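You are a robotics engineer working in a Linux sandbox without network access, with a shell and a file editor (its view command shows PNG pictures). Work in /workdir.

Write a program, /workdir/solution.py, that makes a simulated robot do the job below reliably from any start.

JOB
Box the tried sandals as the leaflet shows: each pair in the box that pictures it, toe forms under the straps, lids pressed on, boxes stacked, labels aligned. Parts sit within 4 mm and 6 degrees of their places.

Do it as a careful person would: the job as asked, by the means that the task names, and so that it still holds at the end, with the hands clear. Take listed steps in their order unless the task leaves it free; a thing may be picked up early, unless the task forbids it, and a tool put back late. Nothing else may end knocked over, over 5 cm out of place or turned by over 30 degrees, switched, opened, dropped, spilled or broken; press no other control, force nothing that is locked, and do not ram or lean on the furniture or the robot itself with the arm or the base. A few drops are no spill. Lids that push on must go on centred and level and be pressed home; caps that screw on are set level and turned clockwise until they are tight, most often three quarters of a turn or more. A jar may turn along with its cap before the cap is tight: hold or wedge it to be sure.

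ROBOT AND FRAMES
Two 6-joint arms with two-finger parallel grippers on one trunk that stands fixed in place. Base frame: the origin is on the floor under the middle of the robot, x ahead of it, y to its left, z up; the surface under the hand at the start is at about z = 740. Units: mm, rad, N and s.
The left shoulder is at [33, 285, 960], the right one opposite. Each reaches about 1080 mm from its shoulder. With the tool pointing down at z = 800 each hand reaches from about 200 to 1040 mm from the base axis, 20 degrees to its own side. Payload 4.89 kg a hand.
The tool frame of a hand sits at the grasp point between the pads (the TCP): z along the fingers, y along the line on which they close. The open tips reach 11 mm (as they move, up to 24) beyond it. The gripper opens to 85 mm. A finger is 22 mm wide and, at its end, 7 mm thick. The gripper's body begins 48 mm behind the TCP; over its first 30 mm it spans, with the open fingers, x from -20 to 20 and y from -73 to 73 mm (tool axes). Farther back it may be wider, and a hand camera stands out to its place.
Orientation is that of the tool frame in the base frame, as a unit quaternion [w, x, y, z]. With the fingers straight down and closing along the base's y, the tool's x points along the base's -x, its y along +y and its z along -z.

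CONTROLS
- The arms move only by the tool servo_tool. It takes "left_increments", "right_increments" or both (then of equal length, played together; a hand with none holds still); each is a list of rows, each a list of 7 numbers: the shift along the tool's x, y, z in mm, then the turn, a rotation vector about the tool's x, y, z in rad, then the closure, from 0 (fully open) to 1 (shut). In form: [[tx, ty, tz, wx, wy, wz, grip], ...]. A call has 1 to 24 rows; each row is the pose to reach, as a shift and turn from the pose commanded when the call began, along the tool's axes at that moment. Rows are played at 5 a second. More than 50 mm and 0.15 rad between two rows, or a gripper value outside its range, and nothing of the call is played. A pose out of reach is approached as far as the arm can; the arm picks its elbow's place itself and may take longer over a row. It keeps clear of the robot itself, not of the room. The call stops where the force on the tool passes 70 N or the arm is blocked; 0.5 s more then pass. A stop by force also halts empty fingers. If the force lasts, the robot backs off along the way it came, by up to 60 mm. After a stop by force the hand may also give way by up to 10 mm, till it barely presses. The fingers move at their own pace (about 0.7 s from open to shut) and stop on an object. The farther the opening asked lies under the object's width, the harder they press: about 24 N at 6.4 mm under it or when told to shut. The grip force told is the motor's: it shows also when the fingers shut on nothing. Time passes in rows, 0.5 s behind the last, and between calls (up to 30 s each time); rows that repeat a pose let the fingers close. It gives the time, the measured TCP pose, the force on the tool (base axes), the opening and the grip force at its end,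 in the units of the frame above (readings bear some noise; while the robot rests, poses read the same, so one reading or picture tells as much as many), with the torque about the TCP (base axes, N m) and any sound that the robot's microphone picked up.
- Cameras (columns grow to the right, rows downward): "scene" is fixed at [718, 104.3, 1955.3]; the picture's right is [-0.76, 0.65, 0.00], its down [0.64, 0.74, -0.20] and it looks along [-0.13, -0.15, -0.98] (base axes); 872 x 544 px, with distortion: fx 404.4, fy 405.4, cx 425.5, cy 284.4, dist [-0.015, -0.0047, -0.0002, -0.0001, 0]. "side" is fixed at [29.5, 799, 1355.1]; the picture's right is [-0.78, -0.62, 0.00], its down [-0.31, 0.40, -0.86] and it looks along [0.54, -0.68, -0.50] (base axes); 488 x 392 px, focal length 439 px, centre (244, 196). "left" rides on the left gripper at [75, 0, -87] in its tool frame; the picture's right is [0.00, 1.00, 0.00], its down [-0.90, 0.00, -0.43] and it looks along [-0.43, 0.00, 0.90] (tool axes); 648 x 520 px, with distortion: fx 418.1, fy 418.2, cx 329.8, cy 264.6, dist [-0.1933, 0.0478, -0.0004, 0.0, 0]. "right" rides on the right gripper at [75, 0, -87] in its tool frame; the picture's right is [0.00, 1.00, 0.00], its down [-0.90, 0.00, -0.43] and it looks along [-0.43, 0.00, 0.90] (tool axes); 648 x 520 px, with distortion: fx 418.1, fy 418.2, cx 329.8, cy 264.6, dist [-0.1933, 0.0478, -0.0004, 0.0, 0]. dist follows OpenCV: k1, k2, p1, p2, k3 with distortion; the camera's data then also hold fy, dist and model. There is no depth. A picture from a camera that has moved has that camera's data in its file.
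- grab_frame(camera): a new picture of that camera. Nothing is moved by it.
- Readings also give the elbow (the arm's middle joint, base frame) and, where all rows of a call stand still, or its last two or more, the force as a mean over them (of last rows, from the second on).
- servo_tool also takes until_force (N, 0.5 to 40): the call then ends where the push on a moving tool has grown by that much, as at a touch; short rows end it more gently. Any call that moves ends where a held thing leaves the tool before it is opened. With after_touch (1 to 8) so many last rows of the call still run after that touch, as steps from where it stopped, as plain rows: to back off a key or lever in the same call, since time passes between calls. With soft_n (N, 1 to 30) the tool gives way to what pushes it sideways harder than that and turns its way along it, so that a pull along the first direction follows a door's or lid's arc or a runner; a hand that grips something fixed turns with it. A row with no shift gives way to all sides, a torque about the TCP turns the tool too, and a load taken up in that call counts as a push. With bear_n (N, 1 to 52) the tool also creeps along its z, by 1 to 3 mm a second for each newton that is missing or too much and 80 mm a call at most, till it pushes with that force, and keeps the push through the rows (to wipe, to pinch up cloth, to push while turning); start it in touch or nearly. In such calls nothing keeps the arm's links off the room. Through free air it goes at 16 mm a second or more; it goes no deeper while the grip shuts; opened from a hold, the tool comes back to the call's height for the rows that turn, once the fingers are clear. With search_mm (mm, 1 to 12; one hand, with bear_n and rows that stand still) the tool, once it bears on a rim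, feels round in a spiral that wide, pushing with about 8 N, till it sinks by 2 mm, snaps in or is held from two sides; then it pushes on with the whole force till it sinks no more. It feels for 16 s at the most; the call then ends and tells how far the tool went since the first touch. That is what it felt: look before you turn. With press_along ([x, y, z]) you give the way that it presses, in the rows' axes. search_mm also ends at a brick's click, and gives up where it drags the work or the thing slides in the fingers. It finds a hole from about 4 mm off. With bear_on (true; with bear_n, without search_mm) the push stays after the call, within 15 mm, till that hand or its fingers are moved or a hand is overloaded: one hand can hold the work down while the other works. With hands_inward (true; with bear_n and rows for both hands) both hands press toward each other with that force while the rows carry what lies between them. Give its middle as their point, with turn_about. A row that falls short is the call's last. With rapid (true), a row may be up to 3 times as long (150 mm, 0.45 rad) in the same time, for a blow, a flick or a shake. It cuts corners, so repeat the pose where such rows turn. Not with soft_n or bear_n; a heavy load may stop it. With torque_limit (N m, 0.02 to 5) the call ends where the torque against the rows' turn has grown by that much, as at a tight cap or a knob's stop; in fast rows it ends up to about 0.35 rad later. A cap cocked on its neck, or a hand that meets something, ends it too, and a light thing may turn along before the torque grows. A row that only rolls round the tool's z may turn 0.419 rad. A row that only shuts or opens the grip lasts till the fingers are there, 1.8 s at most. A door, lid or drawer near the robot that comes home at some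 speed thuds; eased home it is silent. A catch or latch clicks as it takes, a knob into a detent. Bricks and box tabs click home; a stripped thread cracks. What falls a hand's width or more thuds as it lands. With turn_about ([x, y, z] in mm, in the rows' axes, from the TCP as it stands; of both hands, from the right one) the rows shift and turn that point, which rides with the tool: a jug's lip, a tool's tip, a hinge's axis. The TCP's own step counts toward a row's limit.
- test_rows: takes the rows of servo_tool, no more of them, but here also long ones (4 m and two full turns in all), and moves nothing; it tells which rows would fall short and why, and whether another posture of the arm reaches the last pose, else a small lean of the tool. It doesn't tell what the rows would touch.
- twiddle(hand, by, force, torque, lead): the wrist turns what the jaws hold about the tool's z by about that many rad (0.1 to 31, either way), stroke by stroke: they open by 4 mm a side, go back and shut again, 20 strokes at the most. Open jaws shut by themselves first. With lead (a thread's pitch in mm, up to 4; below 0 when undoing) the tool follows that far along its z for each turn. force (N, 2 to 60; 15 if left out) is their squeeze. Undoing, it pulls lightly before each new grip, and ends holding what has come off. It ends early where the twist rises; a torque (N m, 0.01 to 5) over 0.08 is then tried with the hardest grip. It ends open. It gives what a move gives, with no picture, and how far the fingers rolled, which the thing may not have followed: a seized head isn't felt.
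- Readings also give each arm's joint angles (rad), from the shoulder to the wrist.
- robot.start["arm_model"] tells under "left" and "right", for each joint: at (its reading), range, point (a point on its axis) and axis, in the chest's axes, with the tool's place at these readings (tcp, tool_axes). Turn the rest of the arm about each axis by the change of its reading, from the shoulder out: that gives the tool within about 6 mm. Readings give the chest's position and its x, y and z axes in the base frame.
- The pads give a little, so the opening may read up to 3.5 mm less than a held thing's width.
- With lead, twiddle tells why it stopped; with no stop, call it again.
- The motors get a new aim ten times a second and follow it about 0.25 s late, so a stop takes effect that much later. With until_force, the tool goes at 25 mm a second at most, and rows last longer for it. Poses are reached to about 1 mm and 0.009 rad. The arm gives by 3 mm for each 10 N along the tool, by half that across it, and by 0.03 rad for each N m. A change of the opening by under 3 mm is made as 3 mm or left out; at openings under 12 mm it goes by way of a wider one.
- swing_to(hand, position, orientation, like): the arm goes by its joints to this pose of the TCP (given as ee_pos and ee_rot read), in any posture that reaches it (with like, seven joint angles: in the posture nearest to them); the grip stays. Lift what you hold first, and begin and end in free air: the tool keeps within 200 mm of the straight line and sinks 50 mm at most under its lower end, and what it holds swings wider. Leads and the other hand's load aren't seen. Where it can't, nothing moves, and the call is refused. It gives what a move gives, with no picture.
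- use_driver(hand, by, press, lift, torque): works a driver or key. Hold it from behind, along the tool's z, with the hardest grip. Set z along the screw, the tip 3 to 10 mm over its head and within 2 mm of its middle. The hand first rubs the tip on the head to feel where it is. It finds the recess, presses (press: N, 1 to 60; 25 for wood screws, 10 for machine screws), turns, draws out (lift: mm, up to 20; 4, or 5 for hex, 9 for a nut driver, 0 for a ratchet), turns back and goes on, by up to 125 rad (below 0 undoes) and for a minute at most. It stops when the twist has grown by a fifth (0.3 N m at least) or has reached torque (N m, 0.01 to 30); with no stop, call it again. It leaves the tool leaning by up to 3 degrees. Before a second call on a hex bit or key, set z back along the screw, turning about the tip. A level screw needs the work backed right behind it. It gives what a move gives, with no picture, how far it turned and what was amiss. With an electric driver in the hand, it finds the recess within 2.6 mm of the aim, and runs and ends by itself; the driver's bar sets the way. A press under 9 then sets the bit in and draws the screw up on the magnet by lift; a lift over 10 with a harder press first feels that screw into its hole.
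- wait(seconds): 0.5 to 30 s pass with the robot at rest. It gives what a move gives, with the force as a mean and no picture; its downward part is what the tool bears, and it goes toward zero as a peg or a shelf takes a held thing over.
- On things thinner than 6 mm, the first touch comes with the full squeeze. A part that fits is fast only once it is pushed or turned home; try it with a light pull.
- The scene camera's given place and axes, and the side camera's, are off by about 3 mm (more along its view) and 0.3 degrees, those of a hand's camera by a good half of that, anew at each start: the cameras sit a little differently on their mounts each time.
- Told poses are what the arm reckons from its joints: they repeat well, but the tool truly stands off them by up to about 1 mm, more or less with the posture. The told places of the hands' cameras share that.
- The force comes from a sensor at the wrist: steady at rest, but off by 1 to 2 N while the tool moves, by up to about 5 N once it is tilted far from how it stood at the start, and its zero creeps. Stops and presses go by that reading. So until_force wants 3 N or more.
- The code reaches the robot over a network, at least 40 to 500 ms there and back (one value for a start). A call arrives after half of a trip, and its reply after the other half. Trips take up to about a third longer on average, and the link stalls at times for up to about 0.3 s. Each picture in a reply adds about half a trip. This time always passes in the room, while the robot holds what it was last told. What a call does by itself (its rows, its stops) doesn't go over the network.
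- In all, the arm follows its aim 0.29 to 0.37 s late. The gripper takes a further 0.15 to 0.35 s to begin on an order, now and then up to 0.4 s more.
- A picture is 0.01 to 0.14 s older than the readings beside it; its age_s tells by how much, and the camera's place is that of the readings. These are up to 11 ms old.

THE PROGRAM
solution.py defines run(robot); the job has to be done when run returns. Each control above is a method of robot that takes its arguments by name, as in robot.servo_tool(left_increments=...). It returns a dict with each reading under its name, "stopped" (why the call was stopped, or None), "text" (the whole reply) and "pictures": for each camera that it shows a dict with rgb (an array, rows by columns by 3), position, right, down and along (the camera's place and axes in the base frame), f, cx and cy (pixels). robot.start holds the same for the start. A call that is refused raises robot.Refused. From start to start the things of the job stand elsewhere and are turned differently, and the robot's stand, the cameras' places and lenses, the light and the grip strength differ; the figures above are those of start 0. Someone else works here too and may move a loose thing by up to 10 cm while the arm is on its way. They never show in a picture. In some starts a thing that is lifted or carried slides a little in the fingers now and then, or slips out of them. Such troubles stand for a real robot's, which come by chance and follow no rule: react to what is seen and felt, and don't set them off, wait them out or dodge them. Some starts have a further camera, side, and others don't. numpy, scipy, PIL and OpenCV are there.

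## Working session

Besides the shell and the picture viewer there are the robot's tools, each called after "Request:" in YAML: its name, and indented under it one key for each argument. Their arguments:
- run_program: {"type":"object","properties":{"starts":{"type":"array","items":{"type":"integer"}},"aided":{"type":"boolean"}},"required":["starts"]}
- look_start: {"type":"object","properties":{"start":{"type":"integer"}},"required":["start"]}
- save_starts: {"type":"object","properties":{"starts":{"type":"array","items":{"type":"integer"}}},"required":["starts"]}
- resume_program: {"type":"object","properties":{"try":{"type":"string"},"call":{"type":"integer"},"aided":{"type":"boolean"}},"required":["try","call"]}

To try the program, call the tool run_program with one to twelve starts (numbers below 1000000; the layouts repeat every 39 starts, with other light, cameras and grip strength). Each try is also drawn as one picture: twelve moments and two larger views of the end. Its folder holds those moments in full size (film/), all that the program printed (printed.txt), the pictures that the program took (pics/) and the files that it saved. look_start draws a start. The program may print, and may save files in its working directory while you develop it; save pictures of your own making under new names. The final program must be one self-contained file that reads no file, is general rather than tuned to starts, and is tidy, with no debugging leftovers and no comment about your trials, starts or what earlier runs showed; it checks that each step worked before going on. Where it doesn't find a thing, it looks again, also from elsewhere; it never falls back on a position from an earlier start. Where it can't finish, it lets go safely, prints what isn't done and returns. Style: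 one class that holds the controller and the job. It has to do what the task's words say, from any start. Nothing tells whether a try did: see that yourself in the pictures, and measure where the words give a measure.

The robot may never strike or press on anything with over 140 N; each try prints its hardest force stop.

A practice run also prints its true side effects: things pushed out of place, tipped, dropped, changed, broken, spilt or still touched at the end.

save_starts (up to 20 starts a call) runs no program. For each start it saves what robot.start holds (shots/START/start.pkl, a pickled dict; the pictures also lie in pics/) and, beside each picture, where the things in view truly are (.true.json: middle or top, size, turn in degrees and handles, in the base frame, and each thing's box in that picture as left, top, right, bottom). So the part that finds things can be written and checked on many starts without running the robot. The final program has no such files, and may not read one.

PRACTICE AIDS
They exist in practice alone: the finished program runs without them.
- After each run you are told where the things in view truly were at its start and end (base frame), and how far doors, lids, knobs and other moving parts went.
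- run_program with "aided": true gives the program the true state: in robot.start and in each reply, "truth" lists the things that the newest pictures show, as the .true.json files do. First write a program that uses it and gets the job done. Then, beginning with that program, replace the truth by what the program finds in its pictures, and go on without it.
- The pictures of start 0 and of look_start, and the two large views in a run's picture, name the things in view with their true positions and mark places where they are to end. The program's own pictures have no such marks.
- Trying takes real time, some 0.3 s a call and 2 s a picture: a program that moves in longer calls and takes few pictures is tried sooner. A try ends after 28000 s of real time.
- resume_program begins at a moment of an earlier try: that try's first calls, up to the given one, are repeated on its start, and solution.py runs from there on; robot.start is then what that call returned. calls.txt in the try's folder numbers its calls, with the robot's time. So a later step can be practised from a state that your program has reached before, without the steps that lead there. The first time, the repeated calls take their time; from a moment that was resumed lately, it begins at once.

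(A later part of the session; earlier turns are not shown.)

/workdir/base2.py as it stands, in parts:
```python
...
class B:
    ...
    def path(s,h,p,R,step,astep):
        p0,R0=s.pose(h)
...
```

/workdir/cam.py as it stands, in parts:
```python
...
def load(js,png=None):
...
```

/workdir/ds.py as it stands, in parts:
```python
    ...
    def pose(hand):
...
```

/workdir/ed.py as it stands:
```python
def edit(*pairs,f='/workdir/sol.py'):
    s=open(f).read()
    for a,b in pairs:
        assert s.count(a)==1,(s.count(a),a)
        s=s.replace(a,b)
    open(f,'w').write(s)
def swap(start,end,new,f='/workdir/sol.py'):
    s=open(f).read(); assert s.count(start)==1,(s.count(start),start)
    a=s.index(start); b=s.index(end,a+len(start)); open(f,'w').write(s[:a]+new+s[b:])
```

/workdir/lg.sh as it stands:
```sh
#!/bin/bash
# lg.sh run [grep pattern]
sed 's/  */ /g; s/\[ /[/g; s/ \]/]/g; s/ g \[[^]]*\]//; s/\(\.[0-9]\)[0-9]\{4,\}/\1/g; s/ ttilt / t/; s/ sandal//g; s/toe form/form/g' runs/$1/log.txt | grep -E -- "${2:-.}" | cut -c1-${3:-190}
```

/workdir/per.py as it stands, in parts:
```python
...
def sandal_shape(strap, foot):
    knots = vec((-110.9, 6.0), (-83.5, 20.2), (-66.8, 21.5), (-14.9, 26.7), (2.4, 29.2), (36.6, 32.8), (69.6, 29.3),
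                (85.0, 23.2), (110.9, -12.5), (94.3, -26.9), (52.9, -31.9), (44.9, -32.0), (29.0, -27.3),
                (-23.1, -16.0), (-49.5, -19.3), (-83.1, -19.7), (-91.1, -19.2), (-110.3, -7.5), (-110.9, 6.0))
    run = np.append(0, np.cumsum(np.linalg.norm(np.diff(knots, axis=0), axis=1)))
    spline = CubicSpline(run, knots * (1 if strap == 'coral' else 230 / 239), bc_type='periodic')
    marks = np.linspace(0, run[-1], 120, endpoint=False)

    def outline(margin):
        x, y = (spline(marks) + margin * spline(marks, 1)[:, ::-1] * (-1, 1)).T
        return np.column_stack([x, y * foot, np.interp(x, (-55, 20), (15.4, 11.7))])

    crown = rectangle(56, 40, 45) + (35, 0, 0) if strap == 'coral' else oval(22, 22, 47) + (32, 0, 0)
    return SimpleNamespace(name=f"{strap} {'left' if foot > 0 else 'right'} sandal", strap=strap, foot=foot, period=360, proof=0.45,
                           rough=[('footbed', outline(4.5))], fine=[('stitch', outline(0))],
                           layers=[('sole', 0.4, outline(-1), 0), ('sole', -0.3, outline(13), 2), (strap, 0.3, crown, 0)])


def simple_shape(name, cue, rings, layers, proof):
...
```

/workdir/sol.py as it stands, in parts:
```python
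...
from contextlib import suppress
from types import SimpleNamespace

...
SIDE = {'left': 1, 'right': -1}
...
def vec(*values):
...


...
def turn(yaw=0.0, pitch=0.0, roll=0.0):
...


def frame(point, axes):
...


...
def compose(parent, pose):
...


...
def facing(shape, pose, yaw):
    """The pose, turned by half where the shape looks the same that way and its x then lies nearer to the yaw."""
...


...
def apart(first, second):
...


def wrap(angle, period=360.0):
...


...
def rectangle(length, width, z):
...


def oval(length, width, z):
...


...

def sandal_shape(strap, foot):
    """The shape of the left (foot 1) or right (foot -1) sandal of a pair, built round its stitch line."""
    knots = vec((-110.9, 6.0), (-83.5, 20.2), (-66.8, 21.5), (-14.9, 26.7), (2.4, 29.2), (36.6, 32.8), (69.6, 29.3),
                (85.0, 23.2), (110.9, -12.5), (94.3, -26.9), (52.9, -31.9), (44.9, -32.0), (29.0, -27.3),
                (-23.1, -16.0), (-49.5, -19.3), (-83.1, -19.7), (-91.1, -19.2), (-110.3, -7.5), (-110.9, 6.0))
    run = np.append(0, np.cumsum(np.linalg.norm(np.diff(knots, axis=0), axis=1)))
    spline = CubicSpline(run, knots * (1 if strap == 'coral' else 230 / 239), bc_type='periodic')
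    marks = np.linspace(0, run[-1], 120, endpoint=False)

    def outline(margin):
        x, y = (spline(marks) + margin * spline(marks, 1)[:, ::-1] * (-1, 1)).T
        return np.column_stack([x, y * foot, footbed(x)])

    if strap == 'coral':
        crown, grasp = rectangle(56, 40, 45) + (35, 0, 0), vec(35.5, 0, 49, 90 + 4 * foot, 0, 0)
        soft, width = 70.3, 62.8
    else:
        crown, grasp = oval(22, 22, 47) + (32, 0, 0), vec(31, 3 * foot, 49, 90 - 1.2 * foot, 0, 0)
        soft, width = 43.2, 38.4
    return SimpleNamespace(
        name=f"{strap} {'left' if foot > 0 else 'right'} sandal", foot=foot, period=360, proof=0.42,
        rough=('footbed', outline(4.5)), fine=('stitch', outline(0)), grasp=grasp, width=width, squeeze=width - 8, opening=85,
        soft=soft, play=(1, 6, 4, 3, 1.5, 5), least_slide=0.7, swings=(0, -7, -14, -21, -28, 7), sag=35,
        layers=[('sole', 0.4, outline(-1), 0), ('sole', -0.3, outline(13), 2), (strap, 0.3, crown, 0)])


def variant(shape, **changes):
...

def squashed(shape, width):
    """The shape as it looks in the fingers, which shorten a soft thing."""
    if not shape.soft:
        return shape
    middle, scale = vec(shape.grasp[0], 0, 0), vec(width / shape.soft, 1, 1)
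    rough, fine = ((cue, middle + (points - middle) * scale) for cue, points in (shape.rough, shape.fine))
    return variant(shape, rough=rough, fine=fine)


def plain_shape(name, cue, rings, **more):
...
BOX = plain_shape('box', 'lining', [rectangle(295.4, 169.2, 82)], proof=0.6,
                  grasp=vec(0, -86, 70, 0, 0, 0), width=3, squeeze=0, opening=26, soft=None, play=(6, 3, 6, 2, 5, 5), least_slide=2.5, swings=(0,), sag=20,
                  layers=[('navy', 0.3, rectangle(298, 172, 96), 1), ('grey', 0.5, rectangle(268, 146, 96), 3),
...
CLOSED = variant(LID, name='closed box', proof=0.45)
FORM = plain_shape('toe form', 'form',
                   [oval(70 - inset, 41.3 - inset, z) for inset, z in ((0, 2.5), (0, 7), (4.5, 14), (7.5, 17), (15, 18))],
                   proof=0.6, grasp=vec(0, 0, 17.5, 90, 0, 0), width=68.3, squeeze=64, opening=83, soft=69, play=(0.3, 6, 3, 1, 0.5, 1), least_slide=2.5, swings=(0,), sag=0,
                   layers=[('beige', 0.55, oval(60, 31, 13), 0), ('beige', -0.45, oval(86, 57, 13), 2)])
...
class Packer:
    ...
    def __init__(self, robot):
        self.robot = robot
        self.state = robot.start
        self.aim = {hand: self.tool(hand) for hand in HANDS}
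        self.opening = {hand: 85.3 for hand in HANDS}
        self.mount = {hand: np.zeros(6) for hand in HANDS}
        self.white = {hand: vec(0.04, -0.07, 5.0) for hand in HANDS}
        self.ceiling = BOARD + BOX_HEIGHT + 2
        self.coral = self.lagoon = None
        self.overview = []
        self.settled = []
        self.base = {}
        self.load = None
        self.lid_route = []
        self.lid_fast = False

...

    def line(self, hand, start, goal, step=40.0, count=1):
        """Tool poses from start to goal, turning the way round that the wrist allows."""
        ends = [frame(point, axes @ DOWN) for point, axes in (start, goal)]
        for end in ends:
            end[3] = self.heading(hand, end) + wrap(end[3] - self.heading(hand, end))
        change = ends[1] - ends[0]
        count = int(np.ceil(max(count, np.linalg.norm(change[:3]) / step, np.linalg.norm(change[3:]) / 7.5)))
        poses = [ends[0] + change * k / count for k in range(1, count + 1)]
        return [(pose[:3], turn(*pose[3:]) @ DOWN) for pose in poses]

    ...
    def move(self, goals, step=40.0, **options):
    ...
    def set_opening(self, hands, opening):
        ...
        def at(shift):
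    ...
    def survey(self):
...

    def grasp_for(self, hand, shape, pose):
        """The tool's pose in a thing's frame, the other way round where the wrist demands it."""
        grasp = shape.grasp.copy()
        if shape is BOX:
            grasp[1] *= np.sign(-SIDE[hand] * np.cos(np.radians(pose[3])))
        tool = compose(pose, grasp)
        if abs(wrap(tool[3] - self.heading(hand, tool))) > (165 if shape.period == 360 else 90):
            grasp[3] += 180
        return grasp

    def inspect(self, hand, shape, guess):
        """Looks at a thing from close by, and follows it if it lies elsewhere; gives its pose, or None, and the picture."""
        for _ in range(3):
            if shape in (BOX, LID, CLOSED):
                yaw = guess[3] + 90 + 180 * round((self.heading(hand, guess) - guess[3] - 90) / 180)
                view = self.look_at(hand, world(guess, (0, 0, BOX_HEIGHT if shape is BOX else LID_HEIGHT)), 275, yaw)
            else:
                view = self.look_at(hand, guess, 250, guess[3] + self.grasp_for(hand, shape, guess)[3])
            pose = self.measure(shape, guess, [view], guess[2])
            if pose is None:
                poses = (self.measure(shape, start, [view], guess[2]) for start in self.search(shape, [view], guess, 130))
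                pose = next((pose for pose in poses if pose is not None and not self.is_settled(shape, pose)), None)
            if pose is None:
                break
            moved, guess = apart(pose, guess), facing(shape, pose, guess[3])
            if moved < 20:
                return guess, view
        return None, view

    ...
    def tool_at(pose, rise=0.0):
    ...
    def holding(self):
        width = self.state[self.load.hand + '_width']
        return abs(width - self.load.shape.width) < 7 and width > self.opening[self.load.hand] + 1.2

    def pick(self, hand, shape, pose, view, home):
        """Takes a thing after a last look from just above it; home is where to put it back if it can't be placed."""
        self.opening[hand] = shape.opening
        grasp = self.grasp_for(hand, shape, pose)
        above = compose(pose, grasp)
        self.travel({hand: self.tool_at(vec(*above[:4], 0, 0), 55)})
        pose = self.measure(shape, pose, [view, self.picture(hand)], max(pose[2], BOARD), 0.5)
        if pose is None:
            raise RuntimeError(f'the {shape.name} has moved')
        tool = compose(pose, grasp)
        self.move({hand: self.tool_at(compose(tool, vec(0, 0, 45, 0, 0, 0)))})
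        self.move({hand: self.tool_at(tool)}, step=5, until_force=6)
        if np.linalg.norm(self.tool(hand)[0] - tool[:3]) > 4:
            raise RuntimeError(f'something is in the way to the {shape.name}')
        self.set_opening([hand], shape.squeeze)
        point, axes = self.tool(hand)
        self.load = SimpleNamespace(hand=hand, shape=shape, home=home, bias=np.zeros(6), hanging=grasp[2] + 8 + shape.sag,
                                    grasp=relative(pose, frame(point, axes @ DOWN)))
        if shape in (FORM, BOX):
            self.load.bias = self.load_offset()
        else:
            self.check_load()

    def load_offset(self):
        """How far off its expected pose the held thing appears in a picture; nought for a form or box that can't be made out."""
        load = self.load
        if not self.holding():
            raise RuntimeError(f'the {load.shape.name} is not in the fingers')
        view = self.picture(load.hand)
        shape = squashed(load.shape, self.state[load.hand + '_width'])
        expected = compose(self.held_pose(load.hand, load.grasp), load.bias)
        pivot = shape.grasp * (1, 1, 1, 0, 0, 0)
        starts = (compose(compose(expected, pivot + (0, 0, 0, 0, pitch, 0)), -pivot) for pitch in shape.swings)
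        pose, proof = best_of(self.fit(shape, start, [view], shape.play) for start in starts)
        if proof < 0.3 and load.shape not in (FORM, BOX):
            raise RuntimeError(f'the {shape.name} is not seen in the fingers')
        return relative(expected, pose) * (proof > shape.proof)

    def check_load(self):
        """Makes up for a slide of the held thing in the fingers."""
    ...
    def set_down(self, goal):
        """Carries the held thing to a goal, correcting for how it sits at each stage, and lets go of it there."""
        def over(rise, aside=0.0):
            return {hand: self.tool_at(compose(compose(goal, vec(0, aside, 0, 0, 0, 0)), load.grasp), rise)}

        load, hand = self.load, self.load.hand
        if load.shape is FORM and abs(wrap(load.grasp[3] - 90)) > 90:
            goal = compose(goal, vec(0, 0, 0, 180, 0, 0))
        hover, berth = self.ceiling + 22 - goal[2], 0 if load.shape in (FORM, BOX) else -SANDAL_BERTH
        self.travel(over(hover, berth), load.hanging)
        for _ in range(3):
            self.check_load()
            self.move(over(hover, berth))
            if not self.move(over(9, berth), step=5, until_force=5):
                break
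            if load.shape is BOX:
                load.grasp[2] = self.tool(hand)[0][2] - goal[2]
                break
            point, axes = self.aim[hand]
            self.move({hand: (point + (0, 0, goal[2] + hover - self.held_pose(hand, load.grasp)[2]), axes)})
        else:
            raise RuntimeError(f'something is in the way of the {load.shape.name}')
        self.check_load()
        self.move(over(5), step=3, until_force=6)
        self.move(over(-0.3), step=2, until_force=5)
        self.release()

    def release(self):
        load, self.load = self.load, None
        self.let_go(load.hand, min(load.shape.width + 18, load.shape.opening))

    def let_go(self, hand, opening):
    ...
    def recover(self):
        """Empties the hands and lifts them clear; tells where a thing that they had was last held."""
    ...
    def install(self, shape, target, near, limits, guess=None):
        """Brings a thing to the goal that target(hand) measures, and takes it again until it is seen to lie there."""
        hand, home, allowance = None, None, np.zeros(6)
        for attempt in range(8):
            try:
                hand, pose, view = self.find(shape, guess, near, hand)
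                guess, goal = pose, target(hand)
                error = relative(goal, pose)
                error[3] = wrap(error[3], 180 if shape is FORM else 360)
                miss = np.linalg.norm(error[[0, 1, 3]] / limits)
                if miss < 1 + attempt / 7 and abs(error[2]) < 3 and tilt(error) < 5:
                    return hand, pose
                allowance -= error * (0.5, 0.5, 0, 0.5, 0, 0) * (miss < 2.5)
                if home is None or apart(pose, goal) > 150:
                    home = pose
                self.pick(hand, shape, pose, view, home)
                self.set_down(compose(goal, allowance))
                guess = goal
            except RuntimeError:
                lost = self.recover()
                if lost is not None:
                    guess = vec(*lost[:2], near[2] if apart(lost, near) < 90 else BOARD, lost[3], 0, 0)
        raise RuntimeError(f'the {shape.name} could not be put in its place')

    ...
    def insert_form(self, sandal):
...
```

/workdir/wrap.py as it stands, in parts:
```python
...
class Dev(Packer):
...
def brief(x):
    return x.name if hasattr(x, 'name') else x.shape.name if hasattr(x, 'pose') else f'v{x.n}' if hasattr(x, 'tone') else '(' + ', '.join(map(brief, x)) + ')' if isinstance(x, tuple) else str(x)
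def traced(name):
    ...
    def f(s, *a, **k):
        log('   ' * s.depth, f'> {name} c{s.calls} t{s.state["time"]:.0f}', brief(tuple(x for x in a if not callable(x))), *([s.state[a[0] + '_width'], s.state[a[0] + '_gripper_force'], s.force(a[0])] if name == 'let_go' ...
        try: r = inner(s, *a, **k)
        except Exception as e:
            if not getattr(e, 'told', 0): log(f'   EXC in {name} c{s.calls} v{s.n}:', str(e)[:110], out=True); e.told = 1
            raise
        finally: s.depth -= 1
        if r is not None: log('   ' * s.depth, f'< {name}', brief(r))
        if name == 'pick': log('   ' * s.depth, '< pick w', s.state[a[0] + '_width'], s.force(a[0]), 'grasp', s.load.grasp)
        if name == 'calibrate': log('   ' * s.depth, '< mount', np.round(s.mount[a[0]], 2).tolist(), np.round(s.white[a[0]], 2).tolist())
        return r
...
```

```bash
cd /workdir && cat track.py; cat > moved.py <<'E'
import sys, glob, pickle, numpy as np, os
for run in sys.argv[1:]:
    known = []; out = []
    for f in sorted(glob.glob(f'{run}/v*.pkl')):
        d = pickle.load(open(f, 'rb')); T = d['truth'] or []
        n = int(f[-7:-4])
        for t in T:
            c = np.array(t['centre'], float)
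            if not any(k in t['name'] for k in ('sandal', 'form', 'lid', 'cube')): continue
            same = [k for k in known if k['name'] == t['name']]
            near = min(same, key=lambda k: np.linalg.norm(k['c'] - c)) if same else None
            if near is not None and np.linalg.norm(near['c'] - c) < 12: near['c'] = c; near['n'] = n; continue
            if n > 6 and near is not None and np.linalg.norm(near['c'] - c) < 115 and abs(near['c'][2] - c[2]) < 3 and near['first'] <= 6 and 'cube' not in t['name']:
                out.append(f"v{n} {t['name'][:16]} {near['c'][:2]}->{c[:2]} dyaw {t['yaw'] - near['yaw']:.0f}")
            known.append(dict(name=t['name'], c=c, n=n, first=n, yaw=t['yaw']))
    print(os.path.basename(run), '; '.join(out))
E
python moved.py runs/06[345]_* $(ls -d runs/0[345]*_start* | while read r; do [ $(ls $r/v*.pkl 2>/dev/null | wc -l) -gt 100 ] && echo $r; done) 2>&1 | awk 'NF>1' | cut -c1-260; ls -d runs/06[345]_* | wc -l
```

```text
import pickle,glob,sys,numpy as np
# track.py run name-substring : prints when the truth of matching things changes
run,key=sys.argv[1:3]; seen=[]
for f in sorted(glob.glob(f'runs/{run}/v*.pkl')):
    d=pickle.load(open(f,'rb'))
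    for t in d['truth'] or []:
        if key in t['name']:
            k=(t['name'],tuple(t['centre']),round(t['yaw'])%360,t['tilt'])
            if k not in seen: seen.append(k); print(f[-7:-4],d['hand'][0],*k)
063_start14 v40 toe form [637. 324.]->[588. 266.] dyaw 19; v91 teal cross-strap [ 488. -330.]->[ 497. -359.] dyaw -26; v114 toe form [ 802. -492.]->[ 805. -478.] dyaw -37
063_start5 v90 teal cross-strap [ 488. -379.]->[ 506. -403.] dyaw 2
064_start42 v30 coral slide sand [437. 320.]->[387. 329.] dyaw -1
064_start52 v38 toe form [610. 435.]->[581. 426.] dyaw 1
064_start55 v93 teal cross-strap [ 486. -330.]->[ 542. -318.] dyaw -16
065_start52 v50 toe form [753. 447.]->[718. 403.] dyaw 335
065_start57 v22 coral slide sand [ 413. -390.]->[ 465. -373.] dyaw 0
065_start58 v76 teal cross-strap [ 387. -330.]->[ 338. -406.] dyaw -1
065_start61 v23 coral slide sand [ 363. -290.]->[ 404. -267.] dyaw 1
065_start65 v48 toe form [740. 484.]->[712. 472.] dyaw -2
034_start7 v83 teal cross-strap [ 537. -280.]->[ 498. -359.] dyaw -2
037_start22 v94 teal cross-strap [ 388. -181.]->[ 400. -210.] dyaw -2
037_start4 v50 toe form [891. 481.]->[855. 493.] dyaw 2
042_start17 v93 teal cross-strap [ 537. -180.]->[ 469. -222.] dyaw 2
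042_start32 v30 coral slide sand [387. 370.]->[390. 340.] dyaw -1; v44 toe form [581. 524.]->[531. 468.] dyaw 25
048_start14 v96 teal cross-strap [ 488. -330.]->[ 557. -340.] dyaw -10
056_start38 v40 toe form [765. 458.]->[751. 442.] dyaw 4
30
```

```bash
cd /workdir && python - <<'E'
from ed import edit, swap
edit(
("""def sandal_shape(strap, foot):""",
'''def hold(pose, width, squeeze, opening, soft=None):
    """A grip: the tool's pose in a thing's frame, the opening that it reads, is told and comes with, and what it shortens."""
    return SimpleNamespace(pose=vec(*pose, 0, 0), width=width, squeeze=squeeze, opening=opening, soft=soft)


def sandal_shape(strap, foot):'''),
("""        crown, grasp = rectangle(56, 40, 45) + (35, 0, 0), vec(35.5, 0, 49, 90 + 4 * foot, 0, 0)
        soft, width = 70.3, 62.8
    else:
        crown, grasp = oval(22, 22, 47) + (32, 0, 0), vec(31, 3 * foot, 49, 90 - 1.2 * foot, 0, 0)
        soft, width = 43.2, 38.4
""", """        crown = rectangle(56, 40, 45) + (35, 0, 0)
        grips = [hold((35.5, 0, 49, yaw + 4 * foot), 62.8, 54.8, 85, 70.3) for yaw in (90, -90)]
    else:
        crown = oval(22, 22, 47) + (32, 0, 0)
        grips = [hold((31, 3 * foot, 49, yaw - 1.2 * foot), 38.4, 30.4, 85, 43.2) for yaw in (90, -90)]
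"""),
("""fine=('stitch', outline(0)), grasp=grasp, width=width, squeeze=width - 8, opening=85,
        soft=soft, play=""", """fine=('stitch', outline(0)),
        grips=grips, play="""),
("""def squashed(shape, width):""", """def squashed(shape, grip, width):"""),
("""    if not shape.soft:
        return shape
    middle, scale = vec(shape.grasp[0], 0, 0), vec(width / shape.soft, 1, 1)""",
"""    if not grip.soft:
        return shape
    middle, scale = vec(grip.pose[0], 0, 0), vec(width / grip.soft, 1, 1)"""),
("""grasp=vec(0, -86, 70, 0, 0, 0), width=3, squeeze=0, opening=26, soft=None, play""", """grips=[hold((0, -86, 70, 0), 3, 0, 26)], play"""),
("""FORM = plain_shape('toe form', 'form',""", """BY_ENDS, BY_FLANKS = hold((0, 0, 17.5, 90), 68.3, 64, 83, 69), hold((0, 0, 26, 0), 39.5, 35.5, 54)
FORM = plain_shape('toe form', 'form',"""),
("""grasp=vec(0, 0, 17.5, 90, 0, 0), width=68.3, squeeze=64, opening=83, soft=69, play""", """grips=[BY_ENDS, BY_FLANKS], play"""),
("""        self.settled = []
""", """        self.settled = []
        self.vacated = []
"""),
("""    def line(self, hand, start""", '''    def leaned(self, hand, pose):
        """The tool's pose, leaned outward as far as it takes to come near the arm's base."""
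        lean = np.interp(apart(pose, vec(60, 420 * SIDE[hand])), (165, 195, 228, 284), (30, 20, 10, 0))
        heading = self.heading(hand, pose)
        return frame(pose[:3], turn(heading, lean) @ turn(-heading) @ turn(*pose[3:]))

    def line(self, hand, start'''),
("""    def grasp_for(self, hand, shape, pose):""", """    def grasp_for(self, hand, shape, grip, pose):"""),
("""grasp = shape.grasp.copy()""", """grasp = grip.pose.copy()"""),
("""self.grasp_for(hand, shape, guess)[3]""", """self.grasp_for(hand, shape, shape.grips[0], guess)[3]"""),
("""abs(width - self.load.shape.width) < 7""", """abs(width - self.load.grip.width) < 7"""),
("""    def pick(self, hand, shape, pose, view, home):
        \"\"\"Takes a thing after a last look from just above it; home is where to put it back if it can't be placed.\"\"\"
        self.opening[hand] = shape.opening
        grasp = self.grasp_for(hand, shape, pose)""",
"""    def pick(self, hand, shape, grip, pose, view, home):
        \"\"\"Takes a thing after a last look, unless something is in the way; home is where to put it back if need be.\"\"\"
        self.opening[hand] = grip.opening
        grasp = self.grasp_for(hand, shape, grip, pose)"""),
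("""        tool = compose(pose, grasp)
        self.move({hand: self.tool_at(compose(tool, vec(0, 0, 45""", """        tool = self.leaned(hand, compose(pose, grasp))
        self.move({hand: self.tool_at(compose(tool, vec(0, 0, 45"""),
("""            raise RuntimeError(f'something is in the way to the {shape.name}')
        self.set_opening([hand], shape.squeeze)""", """            self.let_go(hand, grip.opening)
            return False
        self.set_opening([hand], grip.squeeze)"""),
("""SimpleNamespace(hand=hand, shape=shape, home=home, bias=np.zeros(6), hanging=grasp[2] + 8 + shape.sag,
                                    grasp=""", """SimpleNamespace(hand=hand, shape=shape, grip=grip, home=home, bias=np.zeros(6),
                                    hanging=grasp[2] + 8 + shape.sag, grasp="""),
("""        else:
            self.check_load()

""", """        else:
            self.check_load()
        return True

"""),
("""squashed(load.shape, self.state""", """squashed(load.shape, load.grip, self.state"""),
("""pivot = shape.grasp * (1, 1, 1, 0, 0, 0)""", """pivot = load.grip.pose * (1, 1, 1, 0, 0, 0)"""),
("""if load.shape is FORM and abs(wrap(load.grasp[3] - 90)) > 90:""", """if load.grip is BY_ENDS and abs(wrap(load.grasp[3] - 90)) > 90:"""),
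("""min(load.shape.width + 18, load.shape.opening)""", """min(load.grip.width + 18, load.grip.opening)"""),
("""        hand, home, allowance = None, None, np.zeros(6)
        for attempt in range(8):""", """        hand, home, allowance, grips = None, None, np.zeros(6), cycle(shape.grips)
        grip = next(grips)
        for attempt in range(10):"""),
("""                    return hand, pose
""", """                    self.vacated += [] if home is None else [home]
                    return hand, pose
"""),
("""                self.pick(hand, shape, pose, view, home)
                self.set_down(compose(goal, allowance))
                guess = goal
""", """                if not self.pick(hand, shape, grip, pose, view, home):
                    grip = next(grips)
                elif grip is BY_FLANKS:
                    # The box has no room for this grip: the form is laid where its ends can be got at.
                    grip, guess = next(grips), facing(FORM, min(self.vacated, key=lambda place: apart(place, pose)), pose[3])
                    self.set_down(guess)
                else:
                    self.set_down(compose(goal, allowance))
                    guess = goal
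"""),
("""from types import""", """from itertools import cycle
from types import"""),
)
E
grep -n "shape.grasp\|shape.width\|shape.soft\|shape.opening" sol.py; sed -i "s/if name == 'pick': log/if name == 'pick' and r: log/" wrap.py; cat sol.py wrap.py > solution.py; python -c "import solution"; cat case.py | head -30
```

```text
import re,sys,pickle,numpy as np
def arr(l): return [np.array(x.replace(',',' ').split(),float) for x in re.findall(r'\[([-0-9., e]*)\]',l)]
run,nth=sys.argv[1],int(sys.argv[2]); L=open(f'runs/{run}/log.txt').read().splitlines()
i=[k for k,l in enumerate(L) if '> insert_form' in l][nth]; j=next(k for k in range(i,len(L)) if '> lead_form' in L[k])
fit=[l for l in L[:j] if ' fit ' in l and 'sandal' in l][-1]; a=arr(fit); d=pickle.load(open(f'runs/{run}/v{int(a[0][0]):03d}.pkl','rb'))
w=L[j].split('(')[1].replace(',','').split(); h=w[0]
print(f"CASE = {h!r}, {d['mount'][h].round(3).tolist()}, {d['white'][h].round(3).tolist()}, {a[2].tolist()}, {w[1]!r}, {1 if w[2]=='left' else -1}, {arr(L[j])[0].tolist()}")
print('#',re.search(r' c(\d+)',L[j]).group(1))
```

Request:
run_program:
  starts: [58,65,30,31,34,35,36,37]
  aided: true

```text
start 58: the program ran to its end; ended at 124 s after 48 calls; force stops 0; side effects: none; picture: runs/068_start58/film.png
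truly, at the start (base frame, mm): coral slide sandal middle [382.0, -512.0, 774.0], turned 129.0 degrees; toe form middle [546.0, 345.0, 758.0], turned -104.0 degrees; coral slide sandal middle [387.0, 221.0, 775.0], turned 177.0 degrees; toe form middle [542.0, -498.0, 758.0], turned -132.0 degrees; lagoon sandal box middle [390.0, -163.0, 797.0], turned -90.0 degrees; teal cross-strap sandal middle [340.0, 362.0, 774.0], turned -180.0 degrees; toe form middle [690.0, 394.0, 756.0], turned 20.0 degrees; teal cross-strap sandal middle [387.0, -330.0, 774.0], turned 3.0 degrees; toe form middle [690.0, -445.0, 758.0], turned -174.0 degrees; navy box lid middle [662.0, 117.0, 763.0], turned -180.0 degrees; navy box lid middle [662.0, -227.0, 763.0], turned -180.0 degrees; coral sandal box middle [390.0, 53.0, 797.0], turned -90.0 degrees; boxing leaflet middle [875.0, -33.0, 873.0], turned -91.0 degrees; number one cube middle [530.0, -584.0, 754.0], turned -88.0 degrees; number nine cube middle [592.0, -584.0, 754.0], turned -89.0 degrees; returns board middle [490.0, -55.0, 744.0], turned -90.0 degrees
truly, at the end (base frame, mm): coral slide sandal middle [382.0, -512.0, 774.0], turned 129.0 degrees; toe form middle [546.0, 345.0, 758.0], turned -104.0 degrees; coral slide sandal middle [387.0, 221.0, 775.0], turned 177.0 degrees; toe form middle [542.0, -498.0, 758.0], turned -132.0 degrees; lagoon sandal box middle [390.0, -163.0, 797.0], turned -90.0 degrees; teal cross-strap sandal middle [340.0, 362.0, 774.0], turned -180.0 degrees; toe form middle [690.0, 394.0, 756.0], turned 20.0 degrees; teal cross-strap sandal middle [387.0, -330.0, 774.0], turned 3.0 degrees; toe form middle [690.0, -445.0, 758.0], turned -174.0 degrees; navy box lid middle [662.0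, 117.0, 763.0], turned -180.0 degrees; navy box lid middle [662.0, -227.0, 763.0], turned -180.0 degrees; coral sandal box middle [390.0, 53.0, 797.0], turned -90.0 degrees; returns board middle [490.0, -55.0, 744.0], turned -90.0 degrees
   EXC in install c48 v21: 'types.SimpleNamespace' object has no attribute 'shape'
          ^^^^^^^
AttributeError: 'types.SimpleNamespace' object has no attribute 'shape'

calls 48 pictures 21 time 124 cpu 14

start 65: the program ran to its end; ended at 116 s after 46 calls; force stops 0; side effects: none; picture: runs/068_start65/film.png
truly, at the start (base frame, mm): coral slide sandal middle [463.0, -290.0, 775.0], turned -3.0 degrees; toe form middle [621.0, 512.0, 758.0], turned 79.0 degrees; coral slide sandal middle [487.0, 370.0, 775.0], turned 177.0 degrees; toe form middle [661.0, -338.0, 758.0], turned 50.0 degrees; lagoon sandal box middle [490.0, -13.0, 797.0], turned -90.0 degrees; teal cross-strap sandal middle [463.0, 480.0, 774.0], turned -177.0 degrees; toe form middle [740.0, 484.0, 758.0], turned 100.0 degrees; teal cross-strap sandal middle [487.0, -180.0, 774.0], turned 3.0 degrees; toe form middle [824.0, -303.0, 758.0], turned 79.0 degrees; navy box lid middle [762.0, 267.0, 763.0], turned 180.0 degrees; navy box lid middle [762.0, -77.0, 763.0], turned 180.0 degrees; coral sandal box middle [490.0, 203.0, 797.0], turned -90.0 degrees; number one cube middle [630.0, -434.0, 754.0], turned -88.0 degrees; returns board middle [590.0, 95.0, 744.0], turned -90.0 degrees; number nine cube middle [692.0, -434.0, 754.0], turned -89.0 degrees
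truly, at the end (base frame, mm): coral slide sandal middle [463.0, -290.0, 775.0], turned -3.0 degrees; toe form middle [621.0, 512.0, 758.0], turned 79.0 degrees; coral slide sandal middle [487.0, 370.0, 775.0], turned 177.0 degrees; toe form middle [661.0, -338.0, 758.0], turned 50.0 degrees; lagoon sandal box middle [490.0, -13.0, 797.0], turned -90.0 degrees; teal cross-strap sandal middle [463.0, 480.0, 774.0], turned -177.0 degrees; toe form middle [740.0, 484.0, 758.0], turned 100.0 degrees; teal cross-strap sandal middle [487.0, -180.0, 774.0], turned 3.0 degrees; toe form middle [824.0, -303.0, 758.0], turned 79.0 degrees; navy box lid middle [762.0, 267.0, 763.0], turned 180.0 degrees; navy box lid middle [762.0, -77.0, 763.0], turned 180.0 degrees; coral sandal box middle [490.0, 203.0, 797.0], turned -90.0 degrees; returns board middle [590.0, 95.0, 744.0], turned -90.0 degrees
   EXC in install c46 v21: 'types.SimpleNamespace' object has no attribute 'shape'
          ^^^^^^^
AttributeError: 'types.SimpleNamespace' object has no attribute 'shape'

calls 46 pictures 21 time 116 cpu 15

start 30: the program ran to its end; ended at 127 s after 47 calls; force stops 0; side effects: none; picture: runs/068_start30/film.png
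truly, at the start (base frame, mm): coral slide sandal middle [463.0, -439.0, 775.0], turned -3.0 degrees; toe form middle [646.0, 348.0, 758.0], turned 86.0 degrees; coral slide sandal middle [487.0, 221.0, 775.0], turned 177.0 degrees; toe form middle [689.0, -486.0, 758.0], turned 42.0 degrees; lagoon sandal box middle [490.0, -163.0, 797.0], turned -90.0 degrees; teal cross-strap sandal middle [462.0, 373.0, 774.0], turned -9.0 degrees; toe form middle [794.0, 381.0, 758.0], turned 141.0 degrees; teal cross-strap sandal middle [487.0, -330.0, 774.0], turned 3.0 degrees; toe form middle [812.0, -438.0, 758.0], turned -159.0 degrees; navy box lid middle [762.0, 117.0, 763.0], turned -180.0 degrees; navy box lid middle [762.0, -227.0, 763.0], turned -180.0 degrees; coral sandal box middle [490.0, 53.0, 797.0], turned -90.0 degrees; returns board middle [590.0, -55.0, 744.0], turned -90.0 degrees; number one cube middle [630.0, -584.0, 754.0], turned -88.0 degrees; number nine cube middle [692.0, -584.0, 754.0], turned -89.0 degrees; number three cube middle [754.0, -584.0, 754.0], turned -92.0 degrees
truly, at the end (base frame, mm): coral slide sandal middle [463.0, -439.0, 775.0], turned -3.0 degrees; toe form middle [646.0, 348.0, 758.0], turned 86.0 degrees; coral slide sandal middle [487.0, 221.0, 775.0], turned 177.0 degrees; toe form middle [689.0, -486.0, 758.0], turned 42.0 degrees; lagoon sandal box middle [490.0, -163.0, 797.0], turned -90.0 degrees; teal cross-strap sandal middle [462.0, 373.0, 774.0], turned -9.0 degrees; toe form middle [794.0, 381.0, 758.0], turned 141.0 degrees; teal cross-strap sandal middle [487.0, -330.0, 774.0], turned 3.0 degrees; toe form middle [812.0, -438.0, 758.0], turned -159.0 degrees; navy box lid middle [762.0, 117.0,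 763.0], turned -180.0 degrees; navy box lid middle [762.0, -227.0, 763.0], turned -180.0 degrees; coral sandal box middle [490.0, 53.0, 797.0], turned -90.0 degrees; returns board middle [590.0, -55.0, 744.0], turned -90.0 degrees
   EXC in install c47 v21: 'types.SimpleNamespace' object has no attribute 'shape'
          ^^^^^^^
AttributeError: 'types.SimpleNamespace' object has no attribute 'shape'

calls 47 pictures 21 time 126 cpu 15

start 31: the program ran to its end; ended at 125 s after 48 calls; force stops 0; side effects: none; picture: runs/068_start31/film.png
truly, at the start (base frame, mm): coral slide sandal middle [424.0, -479.0, 775.0], turned -168.0 degrees; toe form middle [695.0, 362.0, 758.0], turned -98.0 degrees; coral slide sandal middle [487.0, 221.0, 775.0], turned 177.0 degrees; toe form middle [689.0, -487.0, 758.0], turned -97.0 degrees; lagoon sandal box middle [490.0, -163.0, 797.0], turned -90.0 degrees; teal cross-strap sandal middle [451.0, 358.0, 774.0], turned 9.0 degrees; toe form middle [816.0, 358.0, 758.0], turned 82.0 degrees; teal cross-strap sandal middle [487.0, -330.0, 774.0], turned 3.0 degrees; toe form middle [845.0, -465.0, 758.0], turned 4.0 degrees; navy box lid middle [762.0, 117.0, 763.0], turned -180.0 degrees; navy box lid middle [762.0, -227.0, 763.0], turned -180.0 degrees; number one cube middle [630.0, -584.0, 754.0], turned -88.0 degrees; number nine cube middle [692.0, -584.0, 754.0], turned -89.0 degrees; number three cube middle [754.0, -584.0, 754.0], turned -92.0 degrees; coral sandal box middle [490.0, 53.0, 797.0], turned -90.0 degrees; number nine cube middle [630.0, -646.0, 754.0], turned -94.0 degrees
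truly, at the end (base frame, mm): coral slide sandal middle [424.0, -479.0, 775.0], turned -168.0 degrees; toe form middle [695.0, 362.0, 758.0], turned -98.0 degrees; coral slide sandal middle [487.0, 221.0, 775.0], turned 177.0 degrees; toe form middle [689.0, -487.0, 758.0], turned -97.0 degrees; lagoon sandal box middle [490.0, -163.0, 797.0], turned -90.0 degrees; teal cross-strap sandal middle [451.0, 358.0, 774.0], turned 9.0 degrees; toe form middle [816.0, 358.0, 758.0], turned 82.0 degrees; teal cross-strap sandal middle [487.0, -330.0, 774.0], turned 3.0 degrees; toe form middle [845.0, -465.0, 758.0], turned 4.0 degrees; navy box lid middle [762.0, 117.0, 763.0], turned -180.0 degrees; navy box lid middle [762.0, -227.0, 763.0], turned -180.0 degrees; coral sandal box middle [490.0, 53.0, 797.0], turned -90.0 degrees; returns board middle [590.0, -55.0, 744.0], turned -90.0 degrees
   EXC in install c48 v21: 'types.SimpleNamespace' object has no attribute 'shape'
          ^^^^^^^
AttributeError: 'types.SimpleNamespace' object has no attribute 'shape'

calls 48 pictures 21 time 125 cpu 14

start 34: the program ran to its end; ended at 128 s after 46 calls; force stops 0; side effects: none; picture: runs/068_start34/film.png
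truly, at the start (base frame, mm): coral slide sandal middle [513.0, -340.0, 775.0], turned -3.0 degrees; toe form middle [735.0, 455.0, 758.0], turned 15.0 degrees; coral slide sandal middle [466.0, 303.0, 775.0], turned -1.0 degrees; toe form middle [735.0, -345.0, 758.0], turned 174.0 degrees; lagoon sandal box middle [540.0, -63.0, 797.0], turned -90.0 degrees; teal cross-strap sandal middle [513.0, 430.0, 774.0], turned -177.0 degrees; toe form middle [875.0, 466.0, 758.0], turned 136.0 degrees; teal cross-strap sandal middle [537.0, -230.0, 774.0], turned 3.0 degrees; toe form middle [913.0, -347.0, 756.0], turned 76.0 degrees; navy box lid middle [812.0, 217.0, 763.0], turned 180.0 degrees; navy box lid middle [812.0, -127.0, 763.0], turned 180.0 degrees; coral sandal box middle [540.0, 153.0, 797.0], turned -90.0 degrees
truly, at the end (base frame, mm): coral slide sandal middle [513.0, -340.0, 775.0], turned -3.0 degrees; toe form middle [735.0, 455.0, 758.0], turned 15.0 degrees; coral slide sandal middle [466.0, 303.0, 775.0], turned -1.0 degrees; toe form middle [735.0, -345.0, 758.0], turned 174.0 degrees; lagoon sandal box middle [540.0, -63.0, 797.0], turned -90.0 degrees; teal cross-strap sandal middle [513.0, 430.0, 774.0], turned -177.0 degrees; toe form middle [875.0, 466.0, 758.0], turned 136.0 degrees; teal cross-strap sandal middle [537.0, -230.0, 774.0], turned 3.0 degrees; toe form middle [913.0, -347.0, 756.0], turned 76.0 degrees; navy box lid middle [812.0, 217.0, 763.0], turned 180.0 degrees; navy box lid middle [812.0, -127.0, 763.0], turned 180.0 degrees; coral sandal box middle [540.0, 153.0, 797.0], turned -90.0 degrees; returns board middle [640.0, 45.0, 744.0], turned -90.0 degrees
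   EXC in install c46 v21: 'types.SimpleNamespace' object has no attribute 'shape'
          ^^^^^^^
AttributeError: 'types.SimpleNamespace' object has no attribute 'shape'

calls 46 pictures 21 time 127 cpu 14

start 35: the program ran to its end; ended at 125 s after 46 calls; force stops 0; side effects: none; picture: runs/068_start35/film.png
truly, at the start (base frame, mm): coral slide sandal middle [476.0, -326.0, 775.0], turned 15.0 degrees; toe form middle [671.0, 501.0, 758.0], turned -141.0 degrees; coral slide sandal middle [487.0, 370.0, 775.0], turned 177.0 degrees; toe form middle [679.0, -326.0, 758.0], turned -128.0 degrees; lagoon sandal box middle [490.0, -13.0, 797.0], turned -90.0 degrees; teal cross-strap sandal middle [463.0, 480.0, 774.0], turned -177.0 degrees; toe form middle [847.0, 510.0, 758.0], turned 0.0 degrees; teal cross-strap sandal middle [487.0, -180.0, 774.0], turned 3.0 degrees; toe form middle [827.0, -310.0, 758.0], turned -138.0 degrees; navy box lid middle [762.0, 267.0, 763.0], turned 180.0 degrees; navy box lid middle [762.0, -77.0, 763.0], turned 180.0 degrees; coral sandal box middle [490.0, 203.0, 797.0], turned -90.0 degrees; number one cube middle [630.0, -434.0, 754.0], turned -88.0 degrees; returns board middle [590.0, 95.0, 744.0], turned -90.0 degrees; number nine cube middle [692.0, -434.0, 754.0], turned -89.0 degrees; number nine cube middle [630.0, -496.0, 754.0], turned -94.0 degrees
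truly, at the end (base frame, mm): coral slide sandal middle [476.0, -326.0, 775.0], turned 15.0 degrees; toe form middle [671.0, 501.0, 758.0], turned -141.0 degrees; coral slide sandal middle [487.0, 370.0, 775.0], turned 177.0 degrees; toe form middle [679.0, -326.0, 758.0], turned -128.0 degrees; lagoon sandal box middle [490.0, -13.0, 797.0], turned -90.0 degrees; teal cross-strap sandal middle [463.0, 480.0, 774.0], turned -177.0 degrees; toe form middle [847.0, 510.0, 758.0], turned 0.0 degrees; teal cross-strap sandal middle [487.0, -180.0, 774.0], turned 3.0 degrees; toe form middle [827.0, -310.0, 758.0], turned -138.0 degrees; navy box lid middle [762.0, 267.0, 763.0], turned 180.0 degrees; navy box lid middle [762.0, -77.0, 763.0], turned 180.0 degrees; coral sandal box middle [490.0, 203.0, 797.0], turned -90.0 degrees; returns board middle [590.0, 95.0, 744.0], turned -90.0 degrees
   EXC in install c46 v21: 'types.SimpleNamespace' object has no attribute 'shape'
          ^^^^^^^
AttributeError: 'types.SimpleNamespace' object has no attribute 'shape'

calls 46 pictures 21 time 124 cpu 14

start 36: the program ran to its end; ended at 112 s after 46 calls; force stops 0; side effects: none; picture: runs/068_start36/film.png
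truly, at the start (base frame, mm): coral slide sandal middle [413.0, -389.0, 775.0], turned -3.0 degrees; toe form middle [627.0, 408.0, 758.0], turned -165.0 degrees; coral slide sandal middle [437.0, 271.0, 775.0], turned 177.0 degrees; toe form middle [617.0, -454.0, 756.0], turned 145.0 degrees; lagoon sandal box middle [440.0, -113.0, 797.0], turned -90.0 degrees; teal cross-strap sandal middle [413.0, 380.0, 774.0], turned -177.0 degrees; toe form middle [815.0, 397.0, 756.0], turned 114.0 degrees; teal cross-strap sandal middle [437.0, -280.0, 774.0], turned 3.0 degrees; toe form middle [715.0, -442.0, 758.0], turned 87.0 degrees; navy box lid middle [712.0, 167.0, 763.0], turned -180.0 degrees; navy box lid middle [712.0, -177.0, 763.0], turned -180.0 degrees; number one cube middle [580.0, -534.0, 754.0], turned -88.0 degrees; number nine cube middle [642.0, -534.0, 754.0], turned -89.0 degrees; number three cube middle [704.0, -534.0, 754.0], turned -92.0 degrees; number nine cube middle [580.0, -596.0, 754.0], turned -94.0 degrees; coral sandal box middle [440.0, 103.0, 797.0], turned -90.0 degrees
truly, at the end (base frame, mm): coral slide sandal middle [413.0, -389.0, 775.0], turned -3.0 degrees; toe form middle [627.0, 408.0, 758.0], turned -165.0 degrees; coral slide sandal middle [437.0, 271.0, 775.0], turned 177.0 degrees; toe form middle [617.0, -454.0, 756.0], turned 145.0 degrees; lagoon sandal box middle [440.0, -113.0, 797.0], turned -90.0 degrees; teal cross-strap sandal middle [413.0, 380.0, 774.0], turned -177.0 degrees; toe form middle [815.0, 397.0, 756.0], turned 114.0 degrees; teal cross-strap sandal middle [437.0, -280.0, 774.0], turned 3.0 degrees; toe form middle [715.0, -442.0, 758.0], turned 87.0 degrees; navy box lid middle [712.0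, 167.0, 763.0], turned -180.0 degrees; navy box lid middle [712.0, -177.0, 763.0], turned -180.0 degrees; coral sandal box middle [440.0, 103.0, 797.0], turned -90.0 degrees; returns board middle [540.0, -5.0, 744.0], turned -90.0 degrees
   EXC in install c46 v21: 'types.SimpleNamespace' object has no attribute 'shape'
          ^^^^^^^
AttributeError: 'types.SimpleNamespace' object has no attribute 'shape'

calls 46 pictures 21 time 112 cpu 14

start 37: the program ran to its end; ended at 124 s after 47 calls; force stops 0; side effects: none; picture: runs/068_start37/film.png
truly, at the start (base frame, mm): coral slide sandal middle [463.0, -440.0, 775.0], turned -3.0 degrees; toe form middle [627.0, 323.0, 758.0], turned -108.0 degrees; coral slide sandal middle [487.0, 220.0, 775.0], turned 177.0 degrees; toe form middle [672.0, -432.0, 758.0], turned -98.0 degrees; lagoon sandal box middle [490.0, -163.0, 797.0], turned -90.0 degrees; teal cross-strap sandal middle [455.0, 376.0, 774.0], turned -2.0 degrees; toe form middle [811.0, 376.0, 758.0], turned 162.0 degrees; teal cross-strap sandal middle [487.0, -330.0, 774.0], turned 3.0 degrees; toe form middle [851.0, -508.0, 755.0], turned -180.0 degrees; navy box lid middle [762.0, 117.0, 763.0], turned 180.0 degrees; navy box lid middle [762.0, -227.0, 763.0], turned 180.0 degrees; coral sandal box middle [490.0, 53.0, 797.0], turned -90.0 degrees; returns board middle [590.0, -55.0, 744.0], turned -90.0 degrees; number one cube middle [630.0, -584.0, 754.0], turned -88.0 degrees
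truly, at the end (base frame, mm): coral slide sandal middle [463.0, -440.0, 775.0], turned -3.0 degrees; toe form middle [627.0, 323.0, 758.0], turned -108.0 degrees; coral slide sandal middle [487.0, 220.0, 775.0], turned 177.0 degrees; toe form middle [672.0, -432.0, 758.0], turned -98.0 degrees; lagoon sandal box middle [490.0, -163.0, 797.0], turned -90.0 degrees; teal cross-strap sandal middle [455.0, 376.0, 774.0], turned -2.0 degrees; toe form middle [811.0, 376.0, 758.0], turned 162.0 degrees; teal cross-strap sandal middle [487.0, -330.0, 774.0], turned 3.0 degrees; toe form middle [851.0, -508.0, 755.0], turned -180.0 degrees; navy box lid middle [762.0, 117.0, 763.0], turned 180.0 degrees; navy box lid middle [762.0, -227.0, 763.0], turned 180.0 degrees; coral sandal box middle [490.0, 53.0, 797.0], turned -90.0 degrees; returns board middle [590.0, -55.0, 744.0], turned -90.0 degrees
   EXC in install c47 v21: 'types.SimpleNamespace' object has no attribute 'shape'
          ^^^^^^^
AttributeError: 'types.SimpleNamespace' object has no attribute 'shape'

calls 47 pictures 21 time 124 cpu 15
```

```bash
cd /workdir && sed -i "s/x.shape.name if hasattr(x, 'pose')/f'grip{x.pose[3]:.0f}' if hasattr(x, 'squeeze') else x.shape.name if hasattr(x, 'pose')/" wrap.py && ./lg.sh 065_start65 "> insert_form|> install|< install|EXC|> pick" 170 | head -24; python - <<'E'
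import pickle
d=pickle.load(open('runs/065_start65/v048.pkl','rb')); print({h:d['mount'][h].round(3).tolist() for h in d['mount']}, {h:d['white'][h].round(3).tolist() for h in d['mount']})
E
```

```text
 > install c38 t87 (coral left, [490.4 244.8 753. 0.1 -0. 0.], (1.8, 1.8, 2.2))
 > pick c46 t115 (right, coral left, [462.8 -291.2 749. -3. -0. -0.], v20, [462.8 -291.2 749. -3. -0. -0.])
 < install (right, [489.3 243.7 753. 0.6 -0. -0.])
 > install c66 t152 (coral right, [489.4 158.7 753. -179.9 -0. 0.], (1.8, 1.8, 2.2))
 > pick c71 t169 (left, coral right, [486.6 370.3 749. 177.1 -0. -0.], v28, [486.6 370.3 749. 177.1 -0. -0.])
 < install (left, [487.7 159.8 753. 179.8 -0. -0.])
 > insert_form c90 t203 (coral left)
 > install c90 t203 (form, [430.9 234.3 768.3 0.6 -0. -0.], (7, 2.5, 5))
 > pick c94 t213 (left, form, [621.7 511.9 749. 80.2 -0. 0.], v36, [621.7 511.9 749. 80.2 -0. 0.])
 < install (left, [429.2 236.4 768.3 0.8 0. -0.])
 > insert_form c132 t298 (coral right)
 > install c132 t298 (form, [546.3 168.3 768.3 179.8 -0. -0.], (7, 2.5, 5))
 > pick c136 t307 (left, form, [740.3 484.1 749. 101.2 0. 0.], v46, [740.3 484.1 749. 101.2 0. 0.])
 EXC in pick c138 v48: the form has moved
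 > pick c145 t323 (left, form, [712.5 472.6 749. 97.8 0. 0.], v50, [712.5 472.6 749. 97.8 0. 0.])
 EXC in pick c149 v52: something is in the way to the form
 > pick c154 t340 (left, form, [712.6 472.5 749. 97.9 0. 0.], v53, [712.6 472.5 749. 97.9 0. 0.])
 EXC in pick c158 v55: something is in the way to the form
 > pick c163 t357 (left, form, [712.6 472.3 749. 97.9 0. 0.], v56, [712.6 472.3 749. 97.9 0. 0.])
 EXC in pick c167 v58: something is in the way to the form
 > pick c172 t374 (left, form, [712.5 472.3 749. 97.9 0. 0.], v59, [712.5 472.3 749. 97.9 0. 0.])
 EXC in pick c176 v61: something is in the way to the form
 > pick c181 t391 (left, form, [712.3 472.3 749. 98. 0. 0.], v62, [712.3 472.3 749. 98. 0. 0.])
 EXC in pick c185 v64: something is in the way to the form
{'left': [2.593, -1.09, 2.197, 0.046, -0.242, 0.098], 'right': [-1.162, 0.287, 2.566, 0.006, -0.134, 0.043]} {'left': [0.044, -0.034, 5.141], 'right': [0.021, -0.037, 4.987]}
```

```bash
cd /workdir && cat > exp15.py <<'E'
def run(robot):
    d = Dev(robot)
    d.mount = {'left': vec(2.593, -1.09, 2.197, 0.046, -0.242, 0.098), 'right': vec(-1.162, 0.287, 2.566, 0.006, -0.134, 0.043)}
    d.white = {'left': vec(0.044, -0.034, 5.141), 'right': vec(0.021, -0.037, 4.987)}
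    d.recover(); d.survey()
    d.vacated = [vec(462.8, -291.2, 749, -3, 0, 0), vec(486.6, 370.3, 749, 177.1, 0, 0), vec(621.7, 511.9, 749, 80.2, 0, 0)][:2]
    d.settled = [(FORM, vec(513, 246, 766, 0, 0, 0))]
    s = SimpleNamespace(shape=variant(sandal_shape('coral', -1), proof=0.3), pose=vec(487.7, 159.8, 753, 179.8, 0, 0), form_place=vec(23.5, -1.6))
    d.insert_form(s)
E
cat sol.py wrap.py exp15.py > solution.py
```

```text
(no output)
```

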